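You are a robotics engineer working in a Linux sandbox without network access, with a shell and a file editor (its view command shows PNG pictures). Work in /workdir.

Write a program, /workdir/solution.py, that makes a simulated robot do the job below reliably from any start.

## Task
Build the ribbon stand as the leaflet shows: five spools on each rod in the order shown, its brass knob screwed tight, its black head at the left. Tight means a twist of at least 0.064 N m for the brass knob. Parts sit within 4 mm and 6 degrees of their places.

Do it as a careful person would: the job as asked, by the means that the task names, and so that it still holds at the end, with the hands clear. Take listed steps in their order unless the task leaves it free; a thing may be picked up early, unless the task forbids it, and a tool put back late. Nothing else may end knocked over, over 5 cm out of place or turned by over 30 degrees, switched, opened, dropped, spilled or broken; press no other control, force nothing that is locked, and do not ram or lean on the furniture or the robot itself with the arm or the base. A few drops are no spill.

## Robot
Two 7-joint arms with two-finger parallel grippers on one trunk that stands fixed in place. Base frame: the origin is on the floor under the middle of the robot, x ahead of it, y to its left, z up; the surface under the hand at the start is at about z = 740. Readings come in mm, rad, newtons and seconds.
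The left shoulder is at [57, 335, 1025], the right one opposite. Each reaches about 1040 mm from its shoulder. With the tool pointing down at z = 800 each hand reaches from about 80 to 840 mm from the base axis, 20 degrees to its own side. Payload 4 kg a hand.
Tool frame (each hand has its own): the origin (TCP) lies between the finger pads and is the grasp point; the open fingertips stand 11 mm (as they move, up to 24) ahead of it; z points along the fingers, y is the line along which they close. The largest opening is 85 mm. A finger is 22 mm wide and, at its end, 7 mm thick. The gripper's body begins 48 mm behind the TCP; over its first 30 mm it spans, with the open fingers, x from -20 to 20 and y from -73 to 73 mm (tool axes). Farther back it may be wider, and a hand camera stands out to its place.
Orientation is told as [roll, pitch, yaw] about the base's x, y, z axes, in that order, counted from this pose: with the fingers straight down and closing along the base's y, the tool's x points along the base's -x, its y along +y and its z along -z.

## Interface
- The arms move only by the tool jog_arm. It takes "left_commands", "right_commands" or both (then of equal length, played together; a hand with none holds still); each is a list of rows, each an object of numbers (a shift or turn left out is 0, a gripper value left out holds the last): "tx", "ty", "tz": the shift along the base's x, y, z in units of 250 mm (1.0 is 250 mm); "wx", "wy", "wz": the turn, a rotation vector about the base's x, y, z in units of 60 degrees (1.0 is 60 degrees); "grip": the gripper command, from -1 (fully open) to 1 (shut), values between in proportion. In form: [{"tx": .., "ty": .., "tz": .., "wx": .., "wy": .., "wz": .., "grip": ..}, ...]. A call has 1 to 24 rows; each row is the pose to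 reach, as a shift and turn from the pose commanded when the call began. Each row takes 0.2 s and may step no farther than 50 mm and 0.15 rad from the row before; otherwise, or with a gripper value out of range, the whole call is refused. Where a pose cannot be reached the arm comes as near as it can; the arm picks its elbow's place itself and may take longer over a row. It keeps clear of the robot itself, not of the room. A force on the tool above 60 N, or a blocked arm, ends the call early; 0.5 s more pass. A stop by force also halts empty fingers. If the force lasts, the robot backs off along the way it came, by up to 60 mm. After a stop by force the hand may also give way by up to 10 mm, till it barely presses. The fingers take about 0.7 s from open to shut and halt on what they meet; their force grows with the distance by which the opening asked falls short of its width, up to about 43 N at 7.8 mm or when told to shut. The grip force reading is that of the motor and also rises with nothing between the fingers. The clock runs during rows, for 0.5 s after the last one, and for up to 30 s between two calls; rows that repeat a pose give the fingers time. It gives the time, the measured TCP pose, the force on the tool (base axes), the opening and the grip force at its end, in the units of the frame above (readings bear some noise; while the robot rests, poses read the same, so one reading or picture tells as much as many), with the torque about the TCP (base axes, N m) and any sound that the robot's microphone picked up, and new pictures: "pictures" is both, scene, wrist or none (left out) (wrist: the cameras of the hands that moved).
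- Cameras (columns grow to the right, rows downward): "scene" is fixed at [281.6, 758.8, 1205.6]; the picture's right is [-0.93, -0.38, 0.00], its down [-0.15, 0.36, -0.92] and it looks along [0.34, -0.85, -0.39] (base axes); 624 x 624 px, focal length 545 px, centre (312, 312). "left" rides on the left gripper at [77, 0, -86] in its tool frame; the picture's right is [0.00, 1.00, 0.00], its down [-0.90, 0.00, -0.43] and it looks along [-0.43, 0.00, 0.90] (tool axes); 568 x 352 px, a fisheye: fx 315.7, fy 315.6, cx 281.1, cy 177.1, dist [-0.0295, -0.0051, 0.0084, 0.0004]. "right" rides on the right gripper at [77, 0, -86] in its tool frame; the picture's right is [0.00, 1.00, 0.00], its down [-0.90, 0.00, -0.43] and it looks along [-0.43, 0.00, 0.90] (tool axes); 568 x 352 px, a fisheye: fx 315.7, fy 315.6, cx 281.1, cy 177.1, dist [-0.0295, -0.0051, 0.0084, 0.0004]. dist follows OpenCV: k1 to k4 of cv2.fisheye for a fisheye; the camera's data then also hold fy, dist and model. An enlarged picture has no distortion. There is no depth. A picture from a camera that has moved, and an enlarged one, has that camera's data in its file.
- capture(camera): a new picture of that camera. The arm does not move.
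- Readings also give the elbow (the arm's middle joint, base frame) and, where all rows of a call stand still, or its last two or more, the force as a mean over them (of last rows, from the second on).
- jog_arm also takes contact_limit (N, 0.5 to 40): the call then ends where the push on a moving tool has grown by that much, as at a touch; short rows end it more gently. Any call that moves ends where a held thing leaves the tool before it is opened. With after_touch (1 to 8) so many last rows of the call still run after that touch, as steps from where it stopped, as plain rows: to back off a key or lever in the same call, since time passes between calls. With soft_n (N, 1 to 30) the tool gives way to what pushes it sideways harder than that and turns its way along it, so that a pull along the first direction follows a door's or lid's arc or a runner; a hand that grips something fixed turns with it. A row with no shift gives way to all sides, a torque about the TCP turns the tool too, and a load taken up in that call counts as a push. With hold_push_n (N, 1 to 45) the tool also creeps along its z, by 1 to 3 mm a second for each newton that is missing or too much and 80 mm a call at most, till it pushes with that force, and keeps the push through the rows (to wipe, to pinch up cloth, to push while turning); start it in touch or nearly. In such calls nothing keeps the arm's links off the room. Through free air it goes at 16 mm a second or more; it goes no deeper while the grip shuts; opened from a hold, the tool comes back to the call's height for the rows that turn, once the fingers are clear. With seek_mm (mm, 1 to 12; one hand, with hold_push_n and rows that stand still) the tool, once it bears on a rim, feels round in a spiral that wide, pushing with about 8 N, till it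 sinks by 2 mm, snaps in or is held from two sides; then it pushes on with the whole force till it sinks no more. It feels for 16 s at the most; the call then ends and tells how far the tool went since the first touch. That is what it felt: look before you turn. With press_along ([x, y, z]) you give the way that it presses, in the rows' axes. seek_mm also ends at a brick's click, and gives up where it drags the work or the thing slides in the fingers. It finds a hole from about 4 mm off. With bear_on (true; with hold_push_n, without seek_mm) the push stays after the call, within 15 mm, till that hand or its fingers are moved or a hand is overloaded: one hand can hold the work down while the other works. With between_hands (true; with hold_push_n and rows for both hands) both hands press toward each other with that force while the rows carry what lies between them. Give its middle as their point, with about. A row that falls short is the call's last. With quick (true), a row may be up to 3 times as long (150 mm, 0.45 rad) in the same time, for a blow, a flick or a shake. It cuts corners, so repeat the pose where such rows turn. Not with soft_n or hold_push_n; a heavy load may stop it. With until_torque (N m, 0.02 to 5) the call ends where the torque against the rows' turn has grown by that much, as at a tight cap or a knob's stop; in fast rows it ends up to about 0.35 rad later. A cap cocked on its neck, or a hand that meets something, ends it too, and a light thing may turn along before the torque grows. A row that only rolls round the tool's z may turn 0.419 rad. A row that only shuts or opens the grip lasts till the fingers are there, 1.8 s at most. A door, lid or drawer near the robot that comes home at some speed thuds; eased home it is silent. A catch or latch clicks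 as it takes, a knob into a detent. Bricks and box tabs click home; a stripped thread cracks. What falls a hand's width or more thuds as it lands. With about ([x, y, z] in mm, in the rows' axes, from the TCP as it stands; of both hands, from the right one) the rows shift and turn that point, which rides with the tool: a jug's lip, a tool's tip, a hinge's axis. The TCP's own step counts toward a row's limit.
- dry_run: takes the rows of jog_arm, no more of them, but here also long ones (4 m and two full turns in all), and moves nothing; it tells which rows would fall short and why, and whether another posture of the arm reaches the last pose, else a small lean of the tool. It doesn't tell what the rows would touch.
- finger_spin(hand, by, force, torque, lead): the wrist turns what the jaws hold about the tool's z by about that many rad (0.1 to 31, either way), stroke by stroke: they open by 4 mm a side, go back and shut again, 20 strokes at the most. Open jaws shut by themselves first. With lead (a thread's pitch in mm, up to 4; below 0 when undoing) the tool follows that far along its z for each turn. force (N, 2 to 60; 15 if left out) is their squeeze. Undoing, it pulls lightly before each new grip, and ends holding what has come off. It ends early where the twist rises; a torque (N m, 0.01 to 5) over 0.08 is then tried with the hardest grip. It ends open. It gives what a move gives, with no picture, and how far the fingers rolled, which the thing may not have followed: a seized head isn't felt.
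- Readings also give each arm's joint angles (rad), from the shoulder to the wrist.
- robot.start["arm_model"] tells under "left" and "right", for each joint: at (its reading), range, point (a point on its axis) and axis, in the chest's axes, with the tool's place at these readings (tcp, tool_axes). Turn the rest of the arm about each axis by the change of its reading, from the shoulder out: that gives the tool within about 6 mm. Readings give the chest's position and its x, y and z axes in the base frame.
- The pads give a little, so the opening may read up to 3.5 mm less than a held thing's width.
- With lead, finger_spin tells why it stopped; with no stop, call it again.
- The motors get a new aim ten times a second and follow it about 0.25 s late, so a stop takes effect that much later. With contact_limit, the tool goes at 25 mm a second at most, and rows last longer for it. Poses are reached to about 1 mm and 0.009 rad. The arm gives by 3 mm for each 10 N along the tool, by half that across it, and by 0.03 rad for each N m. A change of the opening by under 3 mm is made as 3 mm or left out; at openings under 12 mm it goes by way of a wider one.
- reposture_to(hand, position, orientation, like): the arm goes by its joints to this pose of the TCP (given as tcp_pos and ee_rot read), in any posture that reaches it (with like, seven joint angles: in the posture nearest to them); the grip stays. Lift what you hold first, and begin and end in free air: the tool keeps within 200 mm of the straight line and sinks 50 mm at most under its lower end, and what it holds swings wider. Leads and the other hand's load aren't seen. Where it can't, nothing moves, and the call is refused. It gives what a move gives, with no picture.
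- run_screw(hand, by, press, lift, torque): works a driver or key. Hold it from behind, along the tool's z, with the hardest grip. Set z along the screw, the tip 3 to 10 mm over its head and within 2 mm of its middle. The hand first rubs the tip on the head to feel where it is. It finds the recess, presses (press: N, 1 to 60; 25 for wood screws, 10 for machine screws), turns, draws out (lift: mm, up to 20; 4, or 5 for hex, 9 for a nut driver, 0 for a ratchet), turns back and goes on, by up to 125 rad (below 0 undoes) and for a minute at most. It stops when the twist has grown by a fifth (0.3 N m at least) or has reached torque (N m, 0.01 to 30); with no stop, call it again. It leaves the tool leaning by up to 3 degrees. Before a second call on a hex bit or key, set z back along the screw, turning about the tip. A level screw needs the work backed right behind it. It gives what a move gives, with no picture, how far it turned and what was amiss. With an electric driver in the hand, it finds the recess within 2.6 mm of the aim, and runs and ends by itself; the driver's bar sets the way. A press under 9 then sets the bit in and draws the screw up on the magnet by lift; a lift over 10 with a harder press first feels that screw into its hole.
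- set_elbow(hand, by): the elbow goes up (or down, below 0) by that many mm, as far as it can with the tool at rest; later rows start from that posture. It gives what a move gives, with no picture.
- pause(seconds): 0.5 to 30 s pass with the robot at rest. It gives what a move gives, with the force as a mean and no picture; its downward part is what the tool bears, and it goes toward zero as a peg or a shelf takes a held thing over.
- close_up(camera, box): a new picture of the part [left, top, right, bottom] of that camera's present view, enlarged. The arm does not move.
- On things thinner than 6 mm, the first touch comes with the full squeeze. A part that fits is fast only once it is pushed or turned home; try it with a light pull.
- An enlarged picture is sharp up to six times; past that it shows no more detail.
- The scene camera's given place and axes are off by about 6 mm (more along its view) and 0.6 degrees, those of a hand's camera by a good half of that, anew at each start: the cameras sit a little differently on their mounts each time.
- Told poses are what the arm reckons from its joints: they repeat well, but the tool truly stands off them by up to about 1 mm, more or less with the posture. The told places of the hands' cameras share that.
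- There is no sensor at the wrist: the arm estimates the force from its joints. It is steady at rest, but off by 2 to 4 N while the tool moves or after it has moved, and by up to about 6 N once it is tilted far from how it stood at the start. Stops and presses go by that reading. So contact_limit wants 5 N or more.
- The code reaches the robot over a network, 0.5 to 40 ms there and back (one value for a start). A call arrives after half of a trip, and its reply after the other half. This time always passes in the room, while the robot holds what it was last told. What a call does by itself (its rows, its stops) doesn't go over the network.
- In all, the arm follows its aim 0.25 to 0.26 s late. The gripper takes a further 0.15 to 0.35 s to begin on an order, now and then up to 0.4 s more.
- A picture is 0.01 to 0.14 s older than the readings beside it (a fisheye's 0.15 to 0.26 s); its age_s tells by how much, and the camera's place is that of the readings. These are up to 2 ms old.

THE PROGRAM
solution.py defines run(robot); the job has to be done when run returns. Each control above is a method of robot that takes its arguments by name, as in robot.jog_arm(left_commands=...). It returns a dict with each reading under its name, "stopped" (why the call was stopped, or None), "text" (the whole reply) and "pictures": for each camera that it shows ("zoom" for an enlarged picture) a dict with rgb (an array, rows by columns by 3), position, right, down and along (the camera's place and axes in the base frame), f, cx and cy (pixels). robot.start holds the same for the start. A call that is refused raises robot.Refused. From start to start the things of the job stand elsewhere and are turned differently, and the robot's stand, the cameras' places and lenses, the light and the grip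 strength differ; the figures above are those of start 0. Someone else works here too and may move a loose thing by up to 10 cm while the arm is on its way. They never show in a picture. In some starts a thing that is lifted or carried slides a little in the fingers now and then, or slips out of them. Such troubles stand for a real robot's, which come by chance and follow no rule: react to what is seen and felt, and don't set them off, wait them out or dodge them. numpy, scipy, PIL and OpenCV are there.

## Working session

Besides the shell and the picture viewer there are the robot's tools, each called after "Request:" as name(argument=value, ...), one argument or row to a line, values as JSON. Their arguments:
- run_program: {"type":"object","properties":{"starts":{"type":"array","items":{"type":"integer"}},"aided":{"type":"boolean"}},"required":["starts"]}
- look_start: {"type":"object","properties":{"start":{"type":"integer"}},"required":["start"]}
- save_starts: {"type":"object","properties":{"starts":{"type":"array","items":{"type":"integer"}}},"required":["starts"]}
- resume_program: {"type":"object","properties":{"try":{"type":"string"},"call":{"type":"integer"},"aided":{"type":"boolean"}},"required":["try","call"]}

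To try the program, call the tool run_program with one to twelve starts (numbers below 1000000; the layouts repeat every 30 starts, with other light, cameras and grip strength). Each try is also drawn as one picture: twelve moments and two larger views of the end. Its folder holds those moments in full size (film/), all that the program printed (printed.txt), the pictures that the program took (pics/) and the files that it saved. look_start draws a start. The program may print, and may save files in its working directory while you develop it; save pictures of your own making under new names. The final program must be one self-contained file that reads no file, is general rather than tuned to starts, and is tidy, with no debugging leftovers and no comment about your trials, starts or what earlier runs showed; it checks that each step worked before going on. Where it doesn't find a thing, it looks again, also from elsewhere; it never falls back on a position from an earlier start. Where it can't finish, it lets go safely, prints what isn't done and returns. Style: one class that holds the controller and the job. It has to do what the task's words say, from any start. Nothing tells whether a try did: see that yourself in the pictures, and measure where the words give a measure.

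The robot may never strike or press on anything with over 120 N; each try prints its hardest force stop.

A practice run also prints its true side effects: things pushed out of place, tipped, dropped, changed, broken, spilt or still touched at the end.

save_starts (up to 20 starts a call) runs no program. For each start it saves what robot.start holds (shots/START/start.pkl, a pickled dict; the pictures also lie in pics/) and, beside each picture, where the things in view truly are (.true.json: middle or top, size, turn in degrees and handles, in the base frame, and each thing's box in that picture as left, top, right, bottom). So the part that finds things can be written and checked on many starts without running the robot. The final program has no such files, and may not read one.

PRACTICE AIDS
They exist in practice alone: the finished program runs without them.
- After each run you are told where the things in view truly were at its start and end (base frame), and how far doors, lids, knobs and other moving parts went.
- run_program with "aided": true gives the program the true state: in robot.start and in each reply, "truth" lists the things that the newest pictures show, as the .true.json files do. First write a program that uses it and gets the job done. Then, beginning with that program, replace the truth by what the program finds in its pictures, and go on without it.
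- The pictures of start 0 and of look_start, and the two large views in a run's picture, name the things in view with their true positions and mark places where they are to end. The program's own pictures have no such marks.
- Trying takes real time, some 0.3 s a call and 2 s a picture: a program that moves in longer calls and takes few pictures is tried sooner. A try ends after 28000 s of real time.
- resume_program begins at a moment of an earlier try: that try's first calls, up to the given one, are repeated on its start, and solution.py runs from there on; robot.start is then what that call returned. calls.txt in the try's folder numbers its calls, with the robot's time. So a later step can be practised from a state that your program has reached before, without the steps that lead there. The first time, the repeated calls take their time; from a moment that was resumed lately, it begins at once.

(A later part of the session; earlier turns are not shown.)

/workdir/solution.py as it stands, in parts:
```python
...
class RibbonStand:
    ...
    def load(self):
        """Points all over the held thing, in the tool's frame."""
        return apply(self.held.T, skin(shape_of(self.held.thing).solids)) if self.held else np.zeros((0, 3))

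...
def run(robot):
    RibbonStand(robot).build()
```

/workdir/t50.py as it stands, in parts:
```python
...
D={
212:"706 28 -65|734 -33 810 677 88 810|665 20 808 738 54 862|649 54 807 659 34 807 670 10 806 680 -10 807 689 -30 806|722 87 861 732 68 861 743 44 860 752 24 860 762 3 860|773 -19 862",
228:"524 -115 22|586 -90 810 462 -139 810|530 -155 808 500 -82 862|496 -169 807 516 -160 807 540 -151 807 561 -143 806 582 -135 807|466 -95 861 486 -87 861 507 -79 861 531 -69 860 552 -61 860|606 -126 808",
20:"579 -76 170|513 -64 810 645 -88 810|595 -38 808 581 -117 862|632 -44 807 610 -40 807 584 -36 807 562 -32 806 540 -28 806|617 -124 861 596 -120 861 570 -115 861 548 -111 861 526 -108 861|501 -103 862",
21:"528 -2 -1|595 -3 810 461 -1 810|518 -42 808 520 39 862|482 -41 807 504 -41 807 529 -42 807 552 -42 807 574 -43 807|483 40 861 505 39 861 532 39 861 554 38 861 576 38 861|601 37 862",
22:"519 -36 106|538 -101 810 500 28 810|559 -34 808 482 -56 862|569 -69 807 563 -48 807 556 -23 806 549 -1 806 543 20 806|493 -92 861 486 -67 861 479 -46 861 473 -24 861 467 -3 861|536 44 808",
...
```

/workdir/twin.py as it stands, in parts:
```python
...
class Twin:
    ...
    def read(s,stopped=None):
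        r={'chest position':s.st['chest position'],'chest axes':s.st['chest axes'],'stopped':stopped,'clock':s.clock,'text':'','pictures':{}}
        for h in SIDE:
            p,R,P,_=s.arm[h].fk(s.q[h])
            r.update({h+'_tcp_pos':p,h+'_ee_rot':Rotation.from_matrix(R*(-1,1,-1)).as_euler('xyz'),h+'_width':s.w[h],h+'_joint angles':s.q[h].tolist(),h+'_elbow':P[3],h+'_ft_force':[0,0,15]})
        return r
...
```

```bash
cd /workdir && sed -n 1272,1665p solution.py
```

```text
        thing.T = T

    # ---- Taking and placing

    def grip(self, thing, grip):
        """Looks at a thing from close by and puts the open fingers round it."""
        self.confirm(thing, self.travel(drawn_back(thing.T @ grip.tool, grip.run_in), grip.opening, look=True))
        tool = thing.T @ grip.tool
        entry = drawn_back(tool, grip.run_in - 10)
        self.follow({self.hand: straight(self.tool(self.hand), entry) + straight(entry, tool, 10)}, contact_limit=10)
        if apart(self.tool(self.hand), tool) > 3:
            self.miss(thing, grip, f"the fingers met something on their way to the {thing.name}")
        if grip.feel:
            self.glide(drawn_back(tool, -grip.feel), 2, contact_limit=6)

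    def squeeze(self, thing, grip):
        self.set_opening(0)
        if abs(self.opening(self.hand) - grip.width) > 3.5:
            self.miss(thing, grip, f"the fingers missed the {thing.name}")

    def miss(self, thing, grip, reason):
        self.failed.append(self.tool(self.hand))
        self.lose(thing)
        self.back_off(grip)
        raise self.Setback(reason)

    def take(self, plan):
        """Grips a thing as planned and, unless it is the base, lifts it."""
        thing, grip = plan.thing, plan.grip
        self.use(plan.hand)
        thing.T = plan.start
        self.grip(thing, grip)
        self.squeeze(thing, grip)
        off = inverse(self.tool(self.hand)) @ thing.T @ grip.tool
        T = pose(off[:3, 3] * (1, 0, 1), turn_between(pose(), off) * (0, 1, 0)) @ inverse(grip.tool)
        self.held = SimpleNamespace(thing=thing, grip=grip, T=T, origin=thing.T, goal=plan.goal, misses=0)
        if thing is not self.base:
            self.glide(raised(self.tool(self.hand), 45), 15)

    def back_off(self, grip):
        """Opens the fingers, draws them back and returns the view from there."""
        self.held = None
        self.set_opening(grip.opening)
        return self.glance(drawn_back(self.tool(self.hand), grip.run_in))

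    def refit(self, view):
        """Finds how the held thing sits in the fingers. Returns how far it has slid, or NaN if that isn't seen."""
        thing, frame = self.held.thing, view.tool
        form, others, wobble = shape_of(thing), self.solids(thing), 0.03 * capped(thing)
        fits = [self.fit([view], form, thing.T, (1, 0.5, 1, 0, 0.008, wobble), others, frame)]
        if not fits[0][1] > 0.9:
            for step, turn in product(grid([0, -7, 7], [0], [0, -7, 7, 14, 21]), (0, 0.05)):
                start = pose(frame[:3, :3] @ step) @ thing.T
                T, share = self.fit([view], form, start, (4, 0.5, 4, 0, turn, wobble), others, frame)
                fits.append((T, share - 0.03 - min(1.5 * abs(turn_between(start, T) @ frame[:3, 1]), 0.08)))
        T, share = self.best(fits)
        if not share > 0.45:
            return np.nan
        slid = apart(T @ inverse(thing.T) @ frame, frame)
        thing.T, self.held.T = T, inverse(frame) @ T
        return slid

    def present(self, T):
        """Brings the held thing to a pose. Returns the view from there and how far the thing had slid."""
        slides = []
        while len(slides) < 3 and (not slides or slides[-1] > 2.5):
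            view = self.travel(T @ inverse(self.held.T), look=True)
            slides.append(self.refit(view))
        return view, sum(slides)

    def lower(self, T, height, force=8):
        """Lowers the held thing to a pose, feeling its way from so far above. Returns how far short it stopped."""
        thing, tool = self.held.thing, T @ inverse(self.held.T)
        above = raised(tool, height)
        self.glide(raised(tool, max(height, thing.T[2, 3] - T[2, 3])), 25)
        self.glide(above, 10)
        self.follow({self.hand: straight(above, tool, 5)}, contact_limit=force)
        return thing.T[2, 3] - T[2, 3]

    def settle(self, T, height, short):
        """Lowers the held thing and tells whether it got to within so much of the pose, allowing for a slide."""
        if self.lower(T, height) > short:
            self.refit(self.glance(self.tool(self.hand)))
        return self.held.thing.T[2, 3] - T[2, 3] <= short

    def insert(self, T):
        """Lowers the held panel into its slots. After two misses it feels round for them."""
        if not self.settle(T, 21, 8) and self.held.misses > 1:
            self.follow({self.hand: [self.tool(self.hand)] * 2}, hold_push_n=8, seek_mm=5, press_along=[0, 0, -1])
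        if self.held.thing.T[2, 3] - T[2, 3] > 5:
            self.withdraw(45, "the panel's tabs don't go into their slots")

    def withdraw(self, height, reason):
        """Lifts the held thing off again after a miss, till it is so high over its goal."""
        self.held.misses += 1
        self.glide(raised(self.tool(self.hand), self.held.goal[2, 3] + height - self.held.thing.T[2, 3]), 15)
        raise self.Setback(reason)

    def let_go(self, T):
        """Lets go of the held thing and sees whether it stays in this pose."""
        thing = self.held.thing
        thing.T = T
        self.confirm(thing, self.back_off(self.held.grip))

    def set_down(self, T):
        """Puts the held thing down and lets go of it."""
        thing, self.held.goal = self.held.thing, T
        if thing is self.base:
            self.glide(T @ inverse(self.held.T), 10)
        else:
            self.present(raised(T, 40))
            if self.racked(T):
                self.insert(T)
            else:
                self.lower(raised(T, -1), 20, 6)
        self.let_go(T)

    def put_back(self):
        if self.held:
            self.set_down(self.held.origin)

    def racked(self, T):
        return T[2, 2] > 0.9 and gap(self.fixtures, T[:3, 3]) < 0

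    def shift(self, thing, outlook):
        """Stands a thing up in a place where the outlook gives a plan, and tells whether there was one.

        A fallen rod with its knob on stays level if that will do. A fallen knob or panel that can't be stood up
        at once is first laid down in a way that allows it.
        """
        def standing_up():
            holds, place = list(self.holds(thing, 40, self.grips(thing))), pose((*thing.T[:2, 3], TABLE))
            return next(filter(None, (self.best_plan(holds, place @ rest, 40) for rest in rests)), None)

        rests = SPINS[::3] @ pose(16 * UP) if thing.kind == "panel" else SPINS[:1]
        flat = SPINS[::3] @ resting(shape_of(thing), (0, -np.copysign(90, thing.T[2, 0]), 0))
        fallen = thing.T[2, 2] < 0.9
        move = fallen and capped(thing) and self.best_move(thing, flat, outlook)
        if not move and not self.racked(thing.T):
            move = self.best_move(thing, rests, outlook)
        if not move and fallen and thing.kind in ("knob", "panel"):
            move = self.best_move(thing, flat, standing_up)
        if move:
            self.take(move)
            self.set_down(move.goal)
        return bool(move)

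    def make_way(self, things, outlook):
        """Moves one of these things, or else one that is in their way, for a better outlook. Tells whether it did."""
        def any_hold():
            return next(self.holds(things[0], 40, self.grips(things[0])), None)

        if any(self.shift(thing, outlook) for thing in things):
            return True
        aim = outlook if any_hold() else any_hold
        others = sorted(self.standing(), key=lambda other: apart(other.T, things[0].T))
        return any(self.supposing(other, raised(other.T, -TABLE), aim) and self.shift(other, aim) for other in others)

    def arrange(self, things, outlook):
        """The plan that the outlook gives for the first of these things, once way has been made for it."""
        for _ in range(5):
            plan = outlook()
            if plan:
                return plan
            if not self.make_way(things, outlook):
                break
        self.lose(things[0])
        raise self.Setback(f"there is no way to handle the {things[0].name} where it is")

    def fetch(self, things, whole, seat, rise):
        """Takes one of these things so that it can go to its seat on the whole. Returns the seat as it is turned."""
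        if self.held:
            thing, grip = self.held.thing, self.held.grip
            goal = self.easiest(self.hand, grip, whole.T @ seat @ TURNS[thing.kind], rise, self.solids(thing))[1]
            hopeful = grip.mounts and self.held.misses < (6 if thing.kind == "panel" else 2)
            if thing.name == things[0].name and goal is not None and hopeful:
                return inverse(whole.T) @ goal
            self.put_back()
        plan = self.arrange([*things, whole], lambda: self.plan(things, whole.T @ seat, rise))
        self.take(plan)
        return inverse(whole.T) @ plan.goal

    def hover(self, whole, seat, rise, aside=0):
        """Holds the part over its seat, or so far short of it, finds both in the picture and tells how far it slid."""
        view, slid = self.present(raised(whole.T @ seat, rise) @ pose((-aside, 0, 0)))
        self.confirm(whole, view)
        self.held.goal = whole.T @ seat
        if np.isnan(slid) and self.held.thing.kind != "panel":
            self.held.misses += 1
            raise self.Setback(f"the {self.held.thing.name} doesn't sit in the fingers as it should")
        return slid

    def assemble(self, name, whole, seat, bring):
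        """Brings a thing of this name to its seat on the whole, unless one sits there, and counts it as a part.

        Of two alike, one that has strayed goes first, as it may lie in the other's way.
        """
        def seated():
            return [thing for thing in self.standing() if thing.name == name
                    and apart(thing.T @ TURNS[thing.kind], whole.T @ seat).min() < 10
                    and abs(thing.T[:3, 2] @ (whole.T @ seat)[:3, 2]) > 0.95]

        self.known(whole.name)
        if not seated():
            things = self.known(name)
            bring([thing for thing in things if thing.guesses] or things, whole, seat)
        if not seated():
            raise self.Setback(f"the {name} doesn't sit on the {whole.name}")
        thing = seated()[0]
        self.things = [other for other in self.things if other is not thing]
        thing.T = seat
        whole.parts.append(thing)

    # ---- The steps

    def square_up(self, seat):
        """Stands the held panel on the base, beside its slots, and takes a new grip with the fingers round it."""
        beside = self.base.T @ pose(seat[:3, 3] * 0.7 + 16 * UP)
        self.lower(raised(beside, -10), 30)
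        self.set_opening(14)
        self.glide(beside @ self.held.grip.tool, 5)
        self.set_opening(0)
        self.held.T = inverse(self.tool(self.hand)) @ beside
        self.glide(raised(self.tool(self.hand), 29), 10)

    def bring_panel(self, panels, base, seat):
        self.fetch(panels, base, seat, 45)
        if not self.hover(base, seat, 45) < 2.5 or self.held.misses % 2:
            self.square_up(seat)
            self.hover(base, seat, 45)
        self.insert(base.T @ seat)
        self.let_go(base.T @ seat)

    def bring_spool(self, spools, rod, seat):
        rise = 162 - seat[2, 3]
        above = self.fetch(spools, rod, raised(seat, 2), rise)
        self.hover(rod, above, rise, 75)
        if not self.settle(rod.T @ above, rise - 6, 6):
            self.withdraw(rise + 4, f"the {spools[0].name} spool doesn't go down the rod")
        self.let_go(rod.T @ seat)

    def bring_knob(self, knobs, rod, seat):
        """Starts a knob on the rod. The thread catches at once, and from then on the rod goes where the knob goes."""
        pressed = self.fetch(knobs, rod, raised(seat, -2), 25)
        twist = self.twist_at(self.hand, rod.T @ pressed @ inverse(self.held.T))
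        pressed = pressed @ yawed(0, 0, 0, twist + 0.45 * STROKE)
        self.hover(rod, pressed, 25, 40)
        knob, grip = self.held.thing, self.held.grip
        if apart(inverse(self.held.T), grip.tool) > 5:
            self.put_back()
            raise self.Setback("the knob has slid in the fingers")
        self.lower(rod.T @ pressed, 14, 5)
        self.wind(8)
        if knob.T[2, 3] < TABLE + SEATED - 2:
            self.withdraw(25, "the knob misses the rod")
        knob.T = rod.T @ seat
        view = self.back_off(grip)
        try:
            self.confirm(knob, view)
            rod.T = knob.T @ inverse(seat)
        except self.Setback:
            left_behind = self.locate([view], rod, rod.T)[1] > 0.4
            if left_behind:
                raise
            knob.T = rod.T @ seat

    def bring_rod(self, rods, base, seat):
        seat = self.fetch(rods, base, seat, 55)
        self.hover(base, seat, 55)
        if not self.settle(raised(base.T @ seat, -1), 45, 5):
            self.withdraw(55, "the rod doesn't go into its notches")
        self.let_go(base.T @ seat)

    def choose_rod(self, name, notch, colours):
        """Names the rod that is easier to load and to take up afterwards, and moves it if it has to be."""
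        self.put_back()
        rods, knobs, first, (base,) = map(self.known, ("rod", "knob", colours[0], "base"))

        def outlook(rod):
            plans = [self.plan(first, rod.T @ pose(30 * UP), 132)]
            rod.parts = [part("spool", colour, seat) for colour, seat in zip(colours, STACK)]
            plans += [self.plan(knobs, rod.T @ pose(146 * UP), 25),
                      self.plan([rod], base.T @ notch, 55, GRASPS["loaded rod"])]
            rod.parts = []
            return SimpleNamespace(cost=sum(plan.cost for plan in plans)) if all(plans) else None

        rod = min(rods, key=lambda rod: getattr(outlook(rod), "cost", np.inf))
        if not outlook(rod):
            self.shift(rod, lambda: outlook(rod))
        rod.name = name

    def mount_on(self, whole, name, seat, bring):
        self.assemble(name, self.known(whole)[0], seat, bring)

    def roll(self, tool, twist, **options):
        """Rolls the hand about the axis of this tool pose, up to this twist."""
        now = self.twist(self.hand)
        twists = np.r_[now, np.linspace(now, twist, min(int(abs(twist - now) / 0.25) + 2, 21))]
        self.follow({self.hand: [self.rolled(tool, value) for value in twists]}, **options)

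    def wind(self, push):
        """Turns the gripped knob as far as the wrist goes, pressing the rod on the table. Returns the push felt."""
        self.roll(self.tool(self.hand), STROKE / 2, hold_push_n=push)
        felt = self.reading[self.hand + "_ft_force"][2]
        self.glide(raised(self.tool(self.hand), 0.55 * push))
        return felt

    def stroke(self, rod, grip):
        """Takes a new grip on the knob, wherever the rod has crept, and screws it on. Returns the push felt."""
        self.roll(rod.T @ grip.tool, -STROKE / 2, look=True)
        self.confirm(rod, self.view(self.hand))
        self.glide(self.rolled(rod.T @ grip.tool, -STROKE / 2))
        self.squeeze(rod, grip)
        push = self.wind(15)
        self.set_opening(grip.opening)
        knob = rod.parts[-1]
        knob.T = pose(max(SEATED, knob.T[2, 3] - SINK) * UP)
        return push

    def knob_height(self, rod, grip):
        """Backs off the knob and measures from two sides how high it sits, or NaN if that isn't seen."""
        views = [self.back_off(grip)]
        self.confirm(rod, views[0])
        self.roll(self.tool(self.hand), 0, look=True)
        T, share = self.fit(views + [self.view(self.hand)], SHAPES["knob"], rod.T @ pose((SEATED + 1) * UP),
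                            (1.5, 1.5, 5, 0, 0, 0))
        return T[2, 3] - TABLE if share > 0.5 else np.nan

    def tighten(self, name):
        """Screws the knob down and three strokes on. The table holds the pressed rod till the knob is tight."""
        self.put_back()
        rod, = self.known(name)
        knob, grip = rod.parts[-1], GRASPS["screwing"]
        hold = self.arrange([rod], lambda: min(self.holds(rod, 1, [grip] * (not has_yaw(rod, rod.T))), default=None,
                                               key=lambda hold: hold.cost + 0.3 * (hold.hand != self.hand)))
        self.use(hold.hand)
        for leeway in (2, 2.5, 3):
            rod.T = pose((rod.T - hold.start)[:3, 3]) @ hold.start
            self.grip(rod, grip)
            pushes = [self.stroke(rod, grip) for _ in range(round((knob.T[2, 3] - SEATED) / SINK) + 3)]
            height = self.knob_height(rod, grip)
            if min(pushes) > 6 and max(pushes[-2:]) > 12 and height < SEATED + leeway:
                return
            knob.T = pose(np.clip(np.nan_to_num(height), SEATED, STARTED) * UP)
        raise self.Setback("the knob doesn't screw down")

    def steps(self):
        """The leaflet's steps, each as what it does, a method and its arguments."""
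        for side, x in (("left", -67), ("right", 67)):
            yield f"setting the {side} panel", self.mount_on, "base", "panel", pose((x, 0, 0)), self.bring_panel
        for rod, (y, z), colours in ROWS:
            notch = pose((-85, y, z), (0, np.pi / 2, 0))
            yield f"choosing the {rod}", self.choose_rod, rod, notch, colours
            for colour, seat in zip(colours, STACK):
                yield f"threading the {colour} spool", self.mount_on, rod, colour, seat, self.bring_spool
            yield f"starting the knob on the {rod}", self.mount_on, rod, "knob", pose(STARTED * UP), self.bring_knob
            yield f"tightening the knob on the {rod}", self.tighten, rod
            yield f"laying the {rod} into its notches", self.mount_on, "base", rod, notch, self.bring_rod

    def attempt(self, step, *arguments):
        for _ in range(10):
            try:
                if self.search_due:
                    self.search()
                return step(*arguments)
            except self.Setback as setback:
                reason = setback
        raise reason

    def build(self):
        left = list(self.steps())
        try:
            self.look_round()
            while left:
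                self.attempt(*left[0][1:])
                del left[0]
        except self.Setback as setback:
            print(f"Stopped, as {setback}. Not done: {', '.join(step[0] for step in left)}.")
        for clear_up in (self.put_back, self.release, self.park):
            try:
                clear_up()
            except self.Setback as setback:
                print(f"While clearing up, {setback}.")

    def release(self):
        """Lowers whatever is still held till it rests on something, and lets go of it."""
        if self.held:
            tool = self.tool(self.hand)
            self.glide(raised(tool, TABLE + 20 - tool[2, 3]), 10, contact_limit=6)
            self.back_off(self.held.grip)


def run(robot):
    RibbonStand(robot).build()
```

```bash
cd /workdir && ls runs | tail -30
```

```text
047_start79
048_start79
049_start180
049_start181
049_start184
049_start185
049_start186
049_start188
049_start189
049_start191
049_start192
049_start193
049_start198
049_start199
050_start198
051_start198
052_start198
053_start198
054_start20
054_start21
054_start212
054_start22
054_start228
054_start23
054_start24
054_start25
054_start26
054_start27
054_start28
054_start29
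```

```bash
cd /workdir && ls runs/054_start20 runs/054_start20/film; sed -n 318,338p runs/054_start20/calls.txt | cut -c1-260; echo; ls runs/054_start21/pics | grep png | tr '\n' ' '; python3 t50.py 054 2>&1 | tail -30
```

```text
runs/054_start20:
calls.txt
film
film.png
pics
printed.txt
solution.py

runs/054_start20/film:
00_0s.png
01_57s.png
02_90s.png
03_117s.png
04_167s.png
05_238s.png
06_329s.png
07_473s.png
08_657s.png
09_771s.png
10_911s.png
11_1027s.png
318 760.2 s jog_arm
319 763.9 s jog_arm
320 766.8 s jog_arm
321 768.3 s jog_arm
322 771.4 s jog_arm
323 772.7 s jog_arm
324 775.1 s jog_arm
325 776.9 s jog_arm
326 779.0 s jog_arm
327 782.1 s jog_arm
328 784.2 s jog_arm
329 785.8 s jog_arm
330 786.7 s jog_arm
331 788.1 s jog_arm
332 796.4 s jog_arm
333 797.9 s jog_arm
334 799.0 s jog_arm
335 800.5 s jog_arm
336 802.8 s set_elbow
337 805.8 s jog_arm
338 807.7 s jog_arm

000_left.png 000_right.png 000_scene.png 001_left.png 001_right.png 002_left.png 002_right.png 004_left.png 004_right.png 009_left.png 017_left.png 018_left.png 028_left.png 034_left.png 037_left.png 044_left.png 050_left.png 056_right.png 065_right.png 073_right.png 077_right.png 084_right.png 090_right.png 099_left.png 100_left.png 101_left.png 103_left.png 110_left.png 110_right.png 111_left.png 111_right.png 113_left.png 113_right.png 116_left.png 123_left.png 129_left.png 133_left.png 140_left.png 145_left.png 150_right.png 156_right.png 161_right.png 167_left.png 174_left.png 181_left.png 183_left.png 185_left.png 192_left.png 199_left.png 205_left.png 212_left.png 219_left.png 225_left.png 232_left.png 239_left.png 246_left.png 247_left.png 252_left.png 260_left.png 261_left.png 267_left.png 269_left.png 274_left.png 281_left.png 285_left.png 292_left.png 297_left.png 299_left.png 303_left.png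 309_left.png 314_left.png 316_left.png 324_left.png 329_left.png 335_left.png 345_left.png 351_left.png 359_right.png 365_right.png 367_right.png 371_right.png 374_right.png 382_right.png 387_right.png 393_right.png 401_right.png 406_right.png 409_left.png 415_left.png 422_left.png 424_left.png 426_left.png 433_left.png 439_left.png 445_left.png 452_left.png 458_left.png 464_left.png 471_left.png 477_left.png 484_left.png 485_left.png 489_left.png 494_left.png 495_left.png 500_left.png 212 panels 1.0 rods [-0.6 -0.5] 0.8 spools [3. 3.] knob-rod 81.0
228 panels 1.1 rods [ 0.1 -0.4] 0.7 spools [2.4 2.5] knob-rod 81.3
20 panels 0.4 rods [0.3 0.4] 0.4 spools [2.8 2.3] knob-rod 81.2
21 panels 0.2 rods [0.2 0.8] 1.2 spools [2.4 3.6] knob-rod 81.0
22 panels 0.8 rods [0.4 0.5] 1.2 spools [3.8 2.2] knob-rod 81.3
23 panels 0.8 rods [-0.3  0.1] 0.5 spools [2.6 2.4] knob-rod 80.4
24 panels 1.3 rods [0.4 1.7] 2.2 spools [3.1 4.1] knob-rod 81.0
25 panels 1.0 rods [-1.5 -1.5] 1.5 spools [3.2 2.7] knob-rod 81.0
26 panels 0.6 rods [-0.3  0.4] 0.5 spools [3.  2.7] knob-rod 80.4
27 panels 1.0 rods [ 0.3 -1.1] 1.1 spools [2.9 2.5] knob-rod 81.3
28 panels 1.2 rods [0.6 0. ] 0.6 spools [2.7 3.1] knob-rod 81.3
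29 panels 0.6 rods [0.3 0.8] 1.4 spools [3.1 3.2] knob-rod 81.4
```

```bash
cd /workdir && cat t50.py; sed -n 1,140p solution.py
```

```text
"""end truth of run 054 (as reported, rounded to 1 mm / 1 deg) against the leaflet's places, in the base's frame"""
import numpy as np
np.set_printoptions(precision=1,suppress=True,linewidth=200)
D={
212:"706 28 -65|734 -33 810 677 88 810|665 20 808 738 54 862|649 54 807 659 34 807 670 10 806 680 -10 807 689 -30 806|722 87 861 732 68 861 743 44 860 752 24 860 762 3 860|773 -19 862",
228:"524 -115 22|586 -90 810 462 -139 810|530 -155 808 500 -82 862|496 -169 807 516 -160 807 540 -151 807 561 -143 806 582 -135 807|466 -95 861 486 -87 861 507 -79 861 531 -69 860 552 -61 860|606 -126 808",
20:"579 -76 170|513 -64 810 645 -88 810|595 -38 808 581 -117 862|632 -44 807 610 -40 807 584 -36 807 562 -32 806 540 -28 806|617 -124 861 596 -120 861 570 -115 861 548 -111 861 526 -108 861|501 -103 862",
21:"528 -2 -1|595 -3 810 461 -1 810|518 -42 808 520 39 862|482 -41 807 504 -41 807 529 -42 807 552 -42 807 574 -43 807|483 40 861 505 39 861 532 39 861 554 38 861 576 38 861|601 37 862",
22:"519 -36 106|538 -101 810 500 28 810|559 -34 808 482 -56 862|569 -69 807 563 -48 807 556 -23 806 549 -1 806 543 20 806|493 -92 861 486 -67 861 479 -46 861 473 -24 861 467 -3 861|536 44 808",
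23:"636 -126 -169|570 -138 810 702 -114 810|638 -85 808 653 -164 862|674 -78 807 652 -82 807 626 -87 807 605 -91 807 583 -95 807|690 -157 861 666 -162 861 642 -166 861 620 -170 861 598 -174 861|574 -179 862",
24:"739 -55 -33|795 -92 810 684 -18 810|710 -83 808 755 -16 862|679 -62 807 698 -74 807 720 -89 807 739 -101 807 757 -113 807|724 4 861 742 -8 861 764 -23 860 783 -35 860 801 -47 860|778 -127 808",
25:"575 -66 -180|509 -66 810 642 -65 810|586 -26 808 586 -106 862|623 -26 807 600 -26 807 574 -26 806 552 -26 806 530 -26 806|622 -106 861 600 -106 861 574 -106 861 552 -106 861 530 -106 861|505 -106 862",
26:"634 -29 -17|570 -9 810 698 -48 810|613 -64 808 637 12 862|577 -54 807 598 -60 807 624 -68 807 645 -74 807 666 -80 807|601 23 861 622 17 861 648 9 861 669 3 861 690 -4 861|714 -11 862",
27:"612 -52 43|660 -6 810 563 -98 810|633 -88 808 577 -30 862|606 -113 807 622 -98 807 638 -83 806 657 -65 806 673 -49 806|551 -55 861 567 -40 861 586 -21 861 602 -6 861 618 9 861|692 -32 808",
28:"526 -70 -76|511 -5 810 542 -135 810|485 -71 808 563 -51 862|477 -35 807 481 -56 807 488 -82 807 493 -104 807 498 -125 806|554 -16 861 559 -37 861 566 -63 861 571 -84 861 576 -106 861|582 -130 862",
29:"541 -135 -84|534 -68 810 548 -201 810|501 -130 808 581 -122 862|497 -93 807 500 -115 807 502 -137 806 504 -163 806 507 -186 806|577 -85 861 579 -107 860 582 -133 861 584 -155 861 586 -178 860|589 -203 862"}
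for n,s in D.items():
    f=[np.array(p.split(),float) for p in s.split('|')]; x,y,a=f[0]; a=np.radians(a); R=np.array([[np.cos(a),-np.sin(a),0],[np.sin(a),np.cos(a),0],[0,0,1]])
    P,Rd,F,B,K=[(v.reshape(-1,3)-(x,y,758))@R for v in f[1:]]
    P=P[np.argsort(P[:,0])]-[(-67,0,52),(67,0,52)]; rows=np.array([(0,-40,50),(0,40,104)]); e=Rd-rows-(-9.5,0,0)
    S=np.array([F,B])-rows[:,None]-np.outer(22.5*np.arange(-2,3),(1,0,0)); k=int(K[0,2]>80)
    N=lambda v:np.linalg.norm(v,axis=-1)
    print(n,'panels %.1f'%N(P).max(),'rods',e[:,0],'%.1f'%N(e).max(),'spools',N(S).max(1),'knob-rod %.1f'%N(K[0]-Rd[k]))
"""Builds the ribbon stand of the leaflet: two panels, two rods with five spools each, two knobs.

Lengths are in mm and poses are 4 x 4 matrices in the robot's base frame. A round part has its
origin in the middle of its underside and z along its axis. The base has its origin in the middle
of its top, x to the right and y to the rear; a panel has the same axes, with its origin between
the shoulders that rest on the base.
"""
from functools import lru_cache
from itertools import islice, product
from types import SimpleNamespace

import cv2
import numpy as np
from scipy.ndimage import map_coordinates
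from scipy.optimize import least_squares
from scipy.spatial.transform import Rotation

TABLE = 740.0
BENCH = ((330, 930), (-680, 620))
UP = np.array([0.0, 0.0, 1.0])
SIDE = {"left": 1, "right": -1}
UPPER_ARM, FOREARM, HAND = 421.0, 314.0, 310.0

# A knob's height on its rod after the first stroke of the wrist and when it is home; the stroke and its advance.
STARTED, SEATED = 148.0, 143.0
STROKE, SINK = 5.2, 0.83

# The leaflet: for each rod its name, the height and depth of its notches, and its spools from the head on.
ROWS = [("front rod", (-40, 50.5), ("red", "orange", "yellow", "green", "teal")),
        ("rear rod", (40, 105), ("black", "blue", "purple", "pink", "white"))]

# Colours of the ribbons, as multiples of the mat's red, green and blue.
RIBBONS = {
    "red": (1.19, 0.39, 0.42), "orange": (1.45, 0.82, 0.48), "yellow": (1.45, 1.17, 0.51),
    "green": (0.53, 0.92, 0.51), "teal": (0.38, 0.84, 0.92), "black": (0.40, 0.37, 0.39),
    "blue": (0.45, 0.54, 1.08), "purple": (0.82, 0.43, 0.99), "pink": (1.45, 0.93, 1.12),
    "white": (1.55, 1.43, 1.43),
}


# ---- Poses

def pose(p=(0, 0, 0), turn=(0, 0, 0)):
    T = np.eye(4)
    T[:3, :3], T[:3, 3] = Rotation.from_rotvec(turn).as_matrix(), p
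    return T


def yawed(x, y, z, yaw):
    return pose((x, y, z), (0, 0, yaw))


def aimed(p, tilt, bearing=0.0):
    """The tool at p, pointing down and tilted by so many degrees toward the bearing, where its camera is."""
    return yawed(*p, bearing) @ pose(turn=(0, -np.radians(tilt), 0)) @ pose(turn=(np.pi, 0, 0))


def raised(T, height):
    return pose(height * UP) @ T


def drawn_back(T, distance):
    return T @ pose(-distance * UP)


def shifted(T, frame, step):
    """T after a shift and turn, given as six numbers in the axes of a frame."""
    return frame @ pose(step[:3], step[3:]) @ inverse(frame) @ T


def apply(T, points):
    return np.asarray(points, float) @ np.swapaxes(T[..., :3, :3], -1, -2) + (
        T[:3, 3] if T.ndim == 2 else T[..., None, :3, 3])


def inverse(T):
    return np.linalg.inv(T)


def turn_between(A, B):
    return Rotation.from_matrix(B[:3, :3] @ A[:3, :3].T).as_rotvec()


def length(v):
    return np.linalg.norm(v, axis=-1)


def apart(A, B):
    return length(A[..., :3, 3] - B[..., :3, 3])


def unit(v):
    return v / np.maximum(length(v), 1e-9)[..., None]


def heading(v):
    return np.arctan2(v[..., 1], v[..., 0])


def wrap(angle):
    return (angle + np.pi) % (2 * np.pi) - np.pi


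def straight(A, B, pitch=40.0):
    """Poses on the straight way from A to B, without A."""
    turn = turn_between(A, B)
    count = int(max(apart(A, B) / pitch, length(turn) / 0.13)) + 1
    return [pose(A[:3, 3] + s * (B - A)[:3, 3], s * turn) @ pose(-A[:3, 3]) @ A
            for s in np.arange(1, count + 1) / count]


# ---- The arm with its elbow up, for places of the wrist that are counted from the shoulder

def forearm(wrist):
    """The forearm's axes: z along it, x down and y to the left."""
    reach = length(wrist)
    slope = np.arccos(wrist[..., 2] / reach) + np.arccos(
        np.clip((FOREARM ** 2 + reach ** 2 - UPPER_ARM ** 2) / (2 * FOREARM * reach), -1, 1))
    angles = np.stack([heading(wrist), slope], -1)
    return Rotation.from_euler("ZY", angles.reshape(-1, 2)).as_matrix().reshape(*wrist.shape, 3)


def wrist_joints(wrist, tools):
    """The swing, the bend and the twist of the wrist for these tool poses."""
    M = np.swapaxes(forearm(wrist), -1, -2) @ tools[..., :3, :3]
    return np.stack([heading(M[..., 2]), np.arccos(np.clip(M[..., 2, 2], -1, 1)), -heading(M[..., 2, :])], -1)


def within_reach(wrist):
    """The wrist's place, shifted level so that the arm is neither stretched out nor has its elbow over the shoulder."""
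    radius, z = length(wrist[..., :2])[..., None], wrist[..., 2:]
    near = np.maximum(330, 100 + np.sqrt(np.maximum(FOREARM ** 2 - (408 - z) ** 2, 0)))
    far = np.sqrt(np.maximum(724 ** 2 - z ** 2, 1))
    return np.concatenate([wrist[..., :2] * np.clip(radius, near, far) / radius, z], -1)


# ---- Shapes
# A solid is (pose, half sizes, round). An edge sample is (point, tangent, two directions that have to face
# the camera for it to show, by how much); a flank sample is (point on a cylinder's axis, axis, a radius).
```

```bash
cd /workdir && cat > t52.py <<'EOF'
import re, numpy as np
src=open('t50.py').read().split("for n,s in D.items():")[0]; exec(src)
A=[];RX=[]
for n,s in D.items():
    f=[np.array(p.split(),float) for p in s.split('|')]; x,y,a=f[0]; a=np.radians(a); R=np.array([[np.cos(a),-np.sin(a),0],[np.sin(a),np.cos(a),0],[0,0,1]])
    P,Rd,F,B,K=[(v.reshape(-1,3)-(x,y,758))@R for v in f[1:]]
    rows=np.array([(0,-40,50),(0,40,104)]); e=Rd-rows-(-9.5,0,0)
    S=np.array([F,B])-rows[:,None]-np.outer(22.5*np.arange(-2,3),(1,0,0))
    for k in (0,1):
        print(n,k,'rod %.1f'%e[k,0],'x',S[k,:,0],'y %.1f z %.1f'%(S[k,:,1].mean(),S[k,:,2].mean())); A.append(S[k]); RX.append(e[k,0])
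A=np.array(A); print('mean x',A[:,:,0].mean(0),'sd',A[:,:,0].std(0),'rod',np.mean(RX),np.std(RX))
for b in np.arange(-1.2,0.5,0.2):
    m=np.linalg.norm(A+(b,0,0),axis=-1).max(1); print('%.1f  mean %.2f  worst'%(b,m.mean()),np.sort(m)[-5:])
EOF
python3 t52.py; grep -n "loaded rod" -A6 solution.py | head -60; grep -n "STACK" solution.py
```

```text
212 0 rod -0.6 x [-2.7 -2.8  1.1  1.   0.4] y -0.1 z -1.4
212 1 rod -0.5 x [-1.7 -2.8  1.1  0.6  1.3] y 0.1 z -1.6
228 0 rod 0.1 x [-1.2 -1.8  1.3  1.3  1.3] y 0.4 z -1.2
228 1 rod -0.4 x [-1.3 -2.2 -2.3  1.2  1.2] y -0.0 z -1.4
20 0 rod 0.3 x [-1.6 -1.8  2.   1.9  1.7] y -0.5 z -1.4
20 1 rod 0.4 x [-0.8 -1.9  2.1  2.   1.6] y 0.3 z -1.0
21 0 rod 0.2 x [-0.3 -0.8  1.7  2.2  1.7] y 0.2 z -1.0
21 1 rod 0.8 x [-0.7 -1.2  3.3  2.8  2.3] y 0.8 z -1.0
22 0 rod 0.4 x [-0.5 -1.2  2.3  2.9  2.2] y 1.2 z -1.6
22 1 rod 0.5 x [-1.7  1.8  1.4  1.7  1.1] y 0.7 z -1.0
23 0 rod -0.3 x [-1.5 -1.6  2.4  1.3  1.1] y -0.2 z -1.0
23 1 rod 0.1 x [-2.1 -0.1  1.7  1.6  1.5] y 0.4 z -1.0
24 0 rod 0.4 x [-1.5 -1.5  2.6  2.6  1.7] y 1.4 z -1.0
24 1 rod 1.7 x [ 0.3 -0.6  3.5  3.5  2.6] y 0.8 z -1.6
25 0 rod -1.5 x [-3.  -2.5  1.   0.5 -0. ] y 0.0 z -1.6
25 1 rod -1.5 x [-2.  -2.5  1.   0.5  0. ] y 0.0 z -1.0
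26 0 rod -0.3 x [-2.2 -2.9  1.8  1.2  0.5] y -0.0 z -1.0
26 1 rod 0.4 x [-1.8 -2.4  2.3  1.6  1.2] y 0.4 z -1.0
27 0 rod 0.3 x [-1.  -1.6 -2.1  1.5  1.7] y -0.2 z -1.6
27 1 rod -1.1 x [-1.7 -2.2  2.1  1.6  1. ] y 0.1 z -1.0
28 0 rod 0.6 x [-0.8 -2.   2.5  2.5  1.6] y 0.0 z -1.2
28 1 rod 0.0 x [-0.6 -1.5  2.9  2.   2. ] y 0.2 z -1.0
29 0 rod 0.3 x [-1.4 -1.7 -2.1  1.5  2.2] y 0.8 z -1.6
29 1 rod 0.8 x [-1.  -1.4  2.3  1.9  2.5] y 0.7 z -1.4
mean x [-1.4 -1.6  1.5  1.7  1.4] sd [0.7 1.  1.5 0.7 0.7] rod 0.0405576095602436 0.7129837321900236
-1.2  mean 3.46  worst [4.  4.1 4.1 4.2 4.3]
-1.0  mean 3.31  worst [3.8 3.9 3.9 4.  4.1]
-0.8  mean 3.18  worst [3.7 3.7 3.7 3.8 3.9]
-0.6  mean 3.05  worst [3.5 3.5 3.6 3.6 3.7]
-0.4  mean 2.95  worst [3.4 3.4 3.5 3.5 3.8]
-0.2  mean 2.90  worst [3.2 3.4 3.4 3.7 3.9]
-0.0  mean 2.89  worst [3.2 3.2 3.6 3.8 4.1]
0.2  mean 2.93  worst [3.3 3.3 3.8 4.  4.3]
0.4  mean 3.03  worst [3.5 3.5 4.  4.1 4.5]
255:    return "loaded rod" if capped(thing) else thing.kind
256-
257-
258-def has_yaw(thing, T):
259-    return thing.kind in ("base", "panel") or abs(T[2, 2]) < 0.99
260-
261-
--
419:    "loaded rod": ("solid thing", [((0, 90, 0), 0)]),
420-    "base": ("", []),
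421-}
422-
423-
424-def resting(form, turn, height=0):
425-    """The pose in which a shape, turned by so many degrees, rests over the origin."""
--
485:    "loaded rod": [grasp(aimed((-4, 0, 90), tilt), 53, 72, 55, abs(tilt - 70) / 100) for tilt in (60, 70, 80, 88)]
486-    + [grasp(aimed((-4, 0, z), 88), width, width + 14, 55, abs(z - 85) / 100, mounts=False)
487-       for z, width in ((6, 38), (40, 53), (128, 53), (164, 27.5))],
488-    "base": [grasp(aimed((x, 25 - s * tilt / 4, 19 + tilt / 10), tilt, s * np.pi / 2), 23, 30, 40)
489-             for x in (-85.3, 85.3) for s in (-1, 1) for tilt in (0, 20)],
490-}
491-
--
1554:                      self.plan([rod], base.T @ notch, 55, GRASPS["loaded rod"])]
1555-            rod.parts = []
1556-            return SimpleNamespace(cost=sum(plan.cost for plan in plans)) if all(plans) else None
1557-
1558-        rod = min(rods, key=lambda rod: getattr(outlook(rod), "cost", np.inf))
1559-        if not outlook(rod):
1560-            self.shift(rod, lambda: outlook(rod))
498:STACK = [pose((28 + 22 * k) * UP) for k in range(5)]
1552:            rod.parts = [part("spool", colour, seat) for colour, seat in zip(colours, STACK)]
1625:            for colour, seat in zip(colours, STACK):
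```

```bash
cd /workdir && python3 - <<'EOF'
import json, cv2, numpy as np
def row(run,names):
    ims=[]
    for n in names:
        im=cv2.imread(f'runs/{run}/pics/{n}.png'); j=json.load(open(f'runs/{run}/pics/{n}.json'))
        cv2.putText(im,run[4:]+' '+n,(5,20),0,0.6,(0,0,255),2); ims.append(cv2.resize(im,(426,264)))
        print(run,n,np.round(j['position']))
    return np.hstack(ims)
a=row('054_start20',['323_right','328_right','329_right','335_right'])
b=row('054_start21',['359_right','365_right','367_right','374_right'])
cv2.imwrite('v/pink_lost.png',np.vstack([a,b]))
EOF
sed -n 357,376p runs/054_start21/calls.txt; sed -n 895,950p solution.py
```

```text
054_start20 323_right [ 521. -450.  921.]
054_start20 328_right [ 499. -415. 1068.]
054_start20 329_right [ 471. -258. 1085.]
054_start20 335_right [ 479. -432.  921.]
054_start21 359_right [ 621. -316.  921.]
054_start21 365_right [ 616. -213. 1067.]
054_start21 367_right [ 520. -154. 1085.]
054_start21 374_right [ 581. -239.  921.]
357 866.0 s jog_arm
358 868.9 s jog_arm
359 872.2 s jog_arm
360 874.6 s jog_arm
361 876.2 s jog_arm
362 877.7 s jog_arm
363 880.8 s jog_arm
364 883.5 s jog_arm
365 885.1 s jog_arm
366 886.0 s jog_arm
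367 887.3 s jog_arm
368 895.6 s jog_arm
369 896.3 s jog_arm
370 897.5 s jog_arm
371 899.0 s jog_arm
372 900.2 s set_elbow
373 903.1 s jog_arm
374 905.8 s jog_arm
375 910.8 s jog_arm
376 911.6 s jog_arm
                thing.T = T

    # ---- Moving the arms

    def follow(self, ways, opening=None, look=False, **options):
        """Leads each hand through its poses, and tells whether that went without a stop."""
        rows = max(map(len, ways.values())) + 2 * look
        ways = {hand: way + way[-1:] * (rows - len(way)) for hand, way in ways.items()}
        for first in range(0, rows, 24):
            commands = {hand + "_commands": self.rows(self.tool(hand), way[first:first + 24], opening)
                        for hand, way in ways.items()}
            self.obey(self.robot.jog_arm, pictures="wrist" if look and first + 24 >= rows else "none",
                      **commands, **options)
            ends = [(self.tool(hand), way[:first + 24][-1]) for hand, way in ways.items()]
            if self.reading["stopped"] or any(apart(*end) > 12 or length(turn_between(*end)) > 0.05 for end in ends):
                return False
        return True

    @staticmethod
    def rows(start, way, opening):
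        rows, last = [], np.zeros(3)
        for T in way:
            turn = turn_between(start, T)
            last = min((turn, turn - 2 * np.pi * unit(turn)), key=lambda v: length(v - last))
            values = np.r_[(T - start)[:3, 3] / 250, last / np.radians(60)]
            rows.append(dict(zip(("tx", "ty", "tz", "wx", "wy", "wz"), values.tolist())))
            if opening is not None:
                rows[-1]["grip"] = float(np.clip(1 - 2 * opening / 85, -1, 1))
        return rows

    def obey(self, control, **arguments):
        """Calls one of the robot's controls and keeps track of what the hand holds."""
        try:
            self.reading = control(**arguments)
        except self.robot.Refused as refusal:
            raise self.Setback(f"the robot refused a move ({refusal})") from refusal
        if self.held:
            thing = self.held.thing
            thing.T = self.tool(self.hand) @ self.held.T
            if "left the tool" in (self.reading["stopped"] or "") or self.opening(self.hand) < self.held.grip.width - 4:
                thing.T[2, 3] = self.held.origin[2, 3]
                self.lose(thing, self.held.goal)
                self.held = None
                raise self.Setback(f"the {thing.name} slipped out of the fingers")

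    def glide(self, goal, pitch=40.0, **options):
        """The working hand goes straight to a pose. Tells whether it got there."""
        return self.follow({self.hand: straight(self.tool(self.hand), goal, pitch)}, **options)

    def glance(self, goal):
        """The working hand goes straight toward a pose, and returns its view from where it got."""
        if not self.glide(goal, 20, look=True):
            self.glide(self.tool(self.hand), look=True)
        return self.view(self.hand)

    def set_opening(self, opening):
```

View /workdir/v/pink_lost.png

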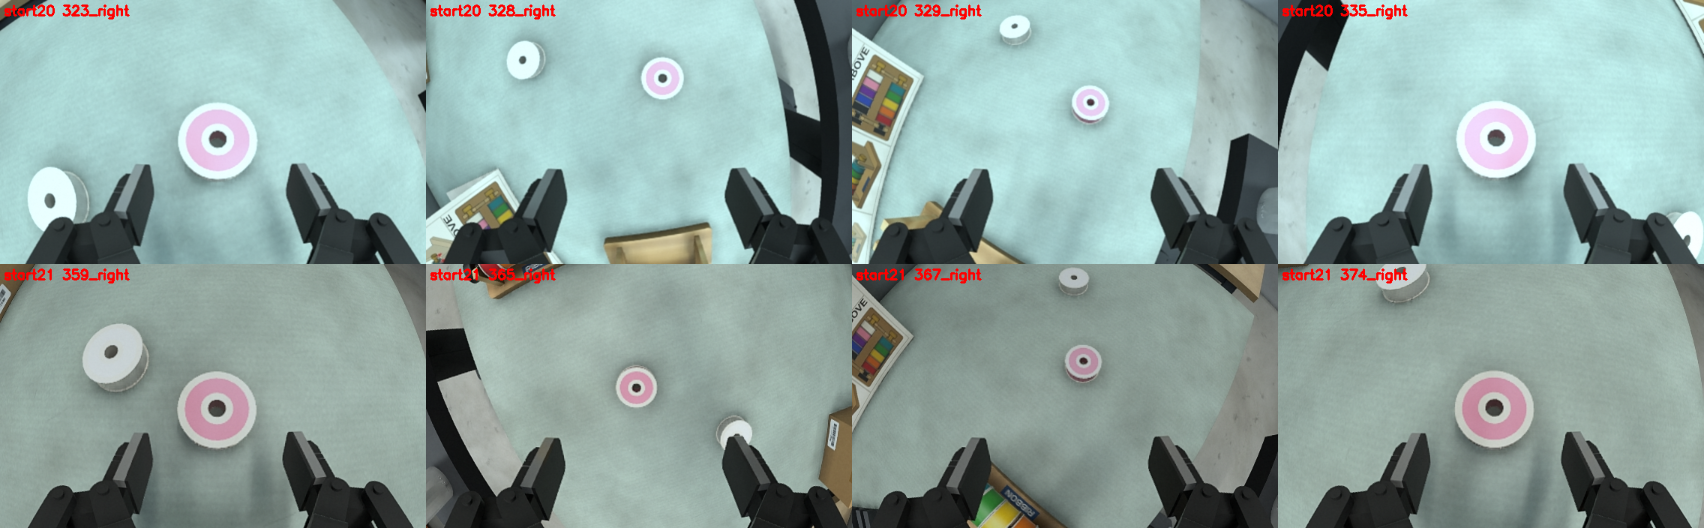

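```bash
cd /workdir && for d in runs/054_start*; do cmp solution.py $d/solution.py || echo DIFF $d; done; echo same-check done; grep -nE "open\(|pickle|truth|imwrite|np\.(load|save)|trial|\bstart [0-9]|run 0" solution.py; grep -n "^class \|print(" solution.py; python3 -m py_compile solution.py && echo compiles; wc -c runs/054_start*/printed.txt | tail -13
```

```text
same-check done
506:class RibbonStand:
1649:            print(f"Stopped, as {setback}. Not done: {', '.join(step[0] for step in left)}.")
1654:                print(f"While clearing up, {setback}.")
compiles
0 runs/054_start20/printed.txt
0 runs/054_start21/printed.txt
0 runs/054_start212/printed.txt
0 runs/054_start22/printed.txt
0 runs/054_start228/printed.txt
0 runs/054_start23/printed.txt
0 runs/054_start24/printed.txt
0 runs/054_start25/printed.txt
0 runs/054_start26/printed.txt
0 runs/054_start27/printed.txt
0 runs/054_start28/printed.txt
0 runs/054_start29/printed.txt
0 total
```

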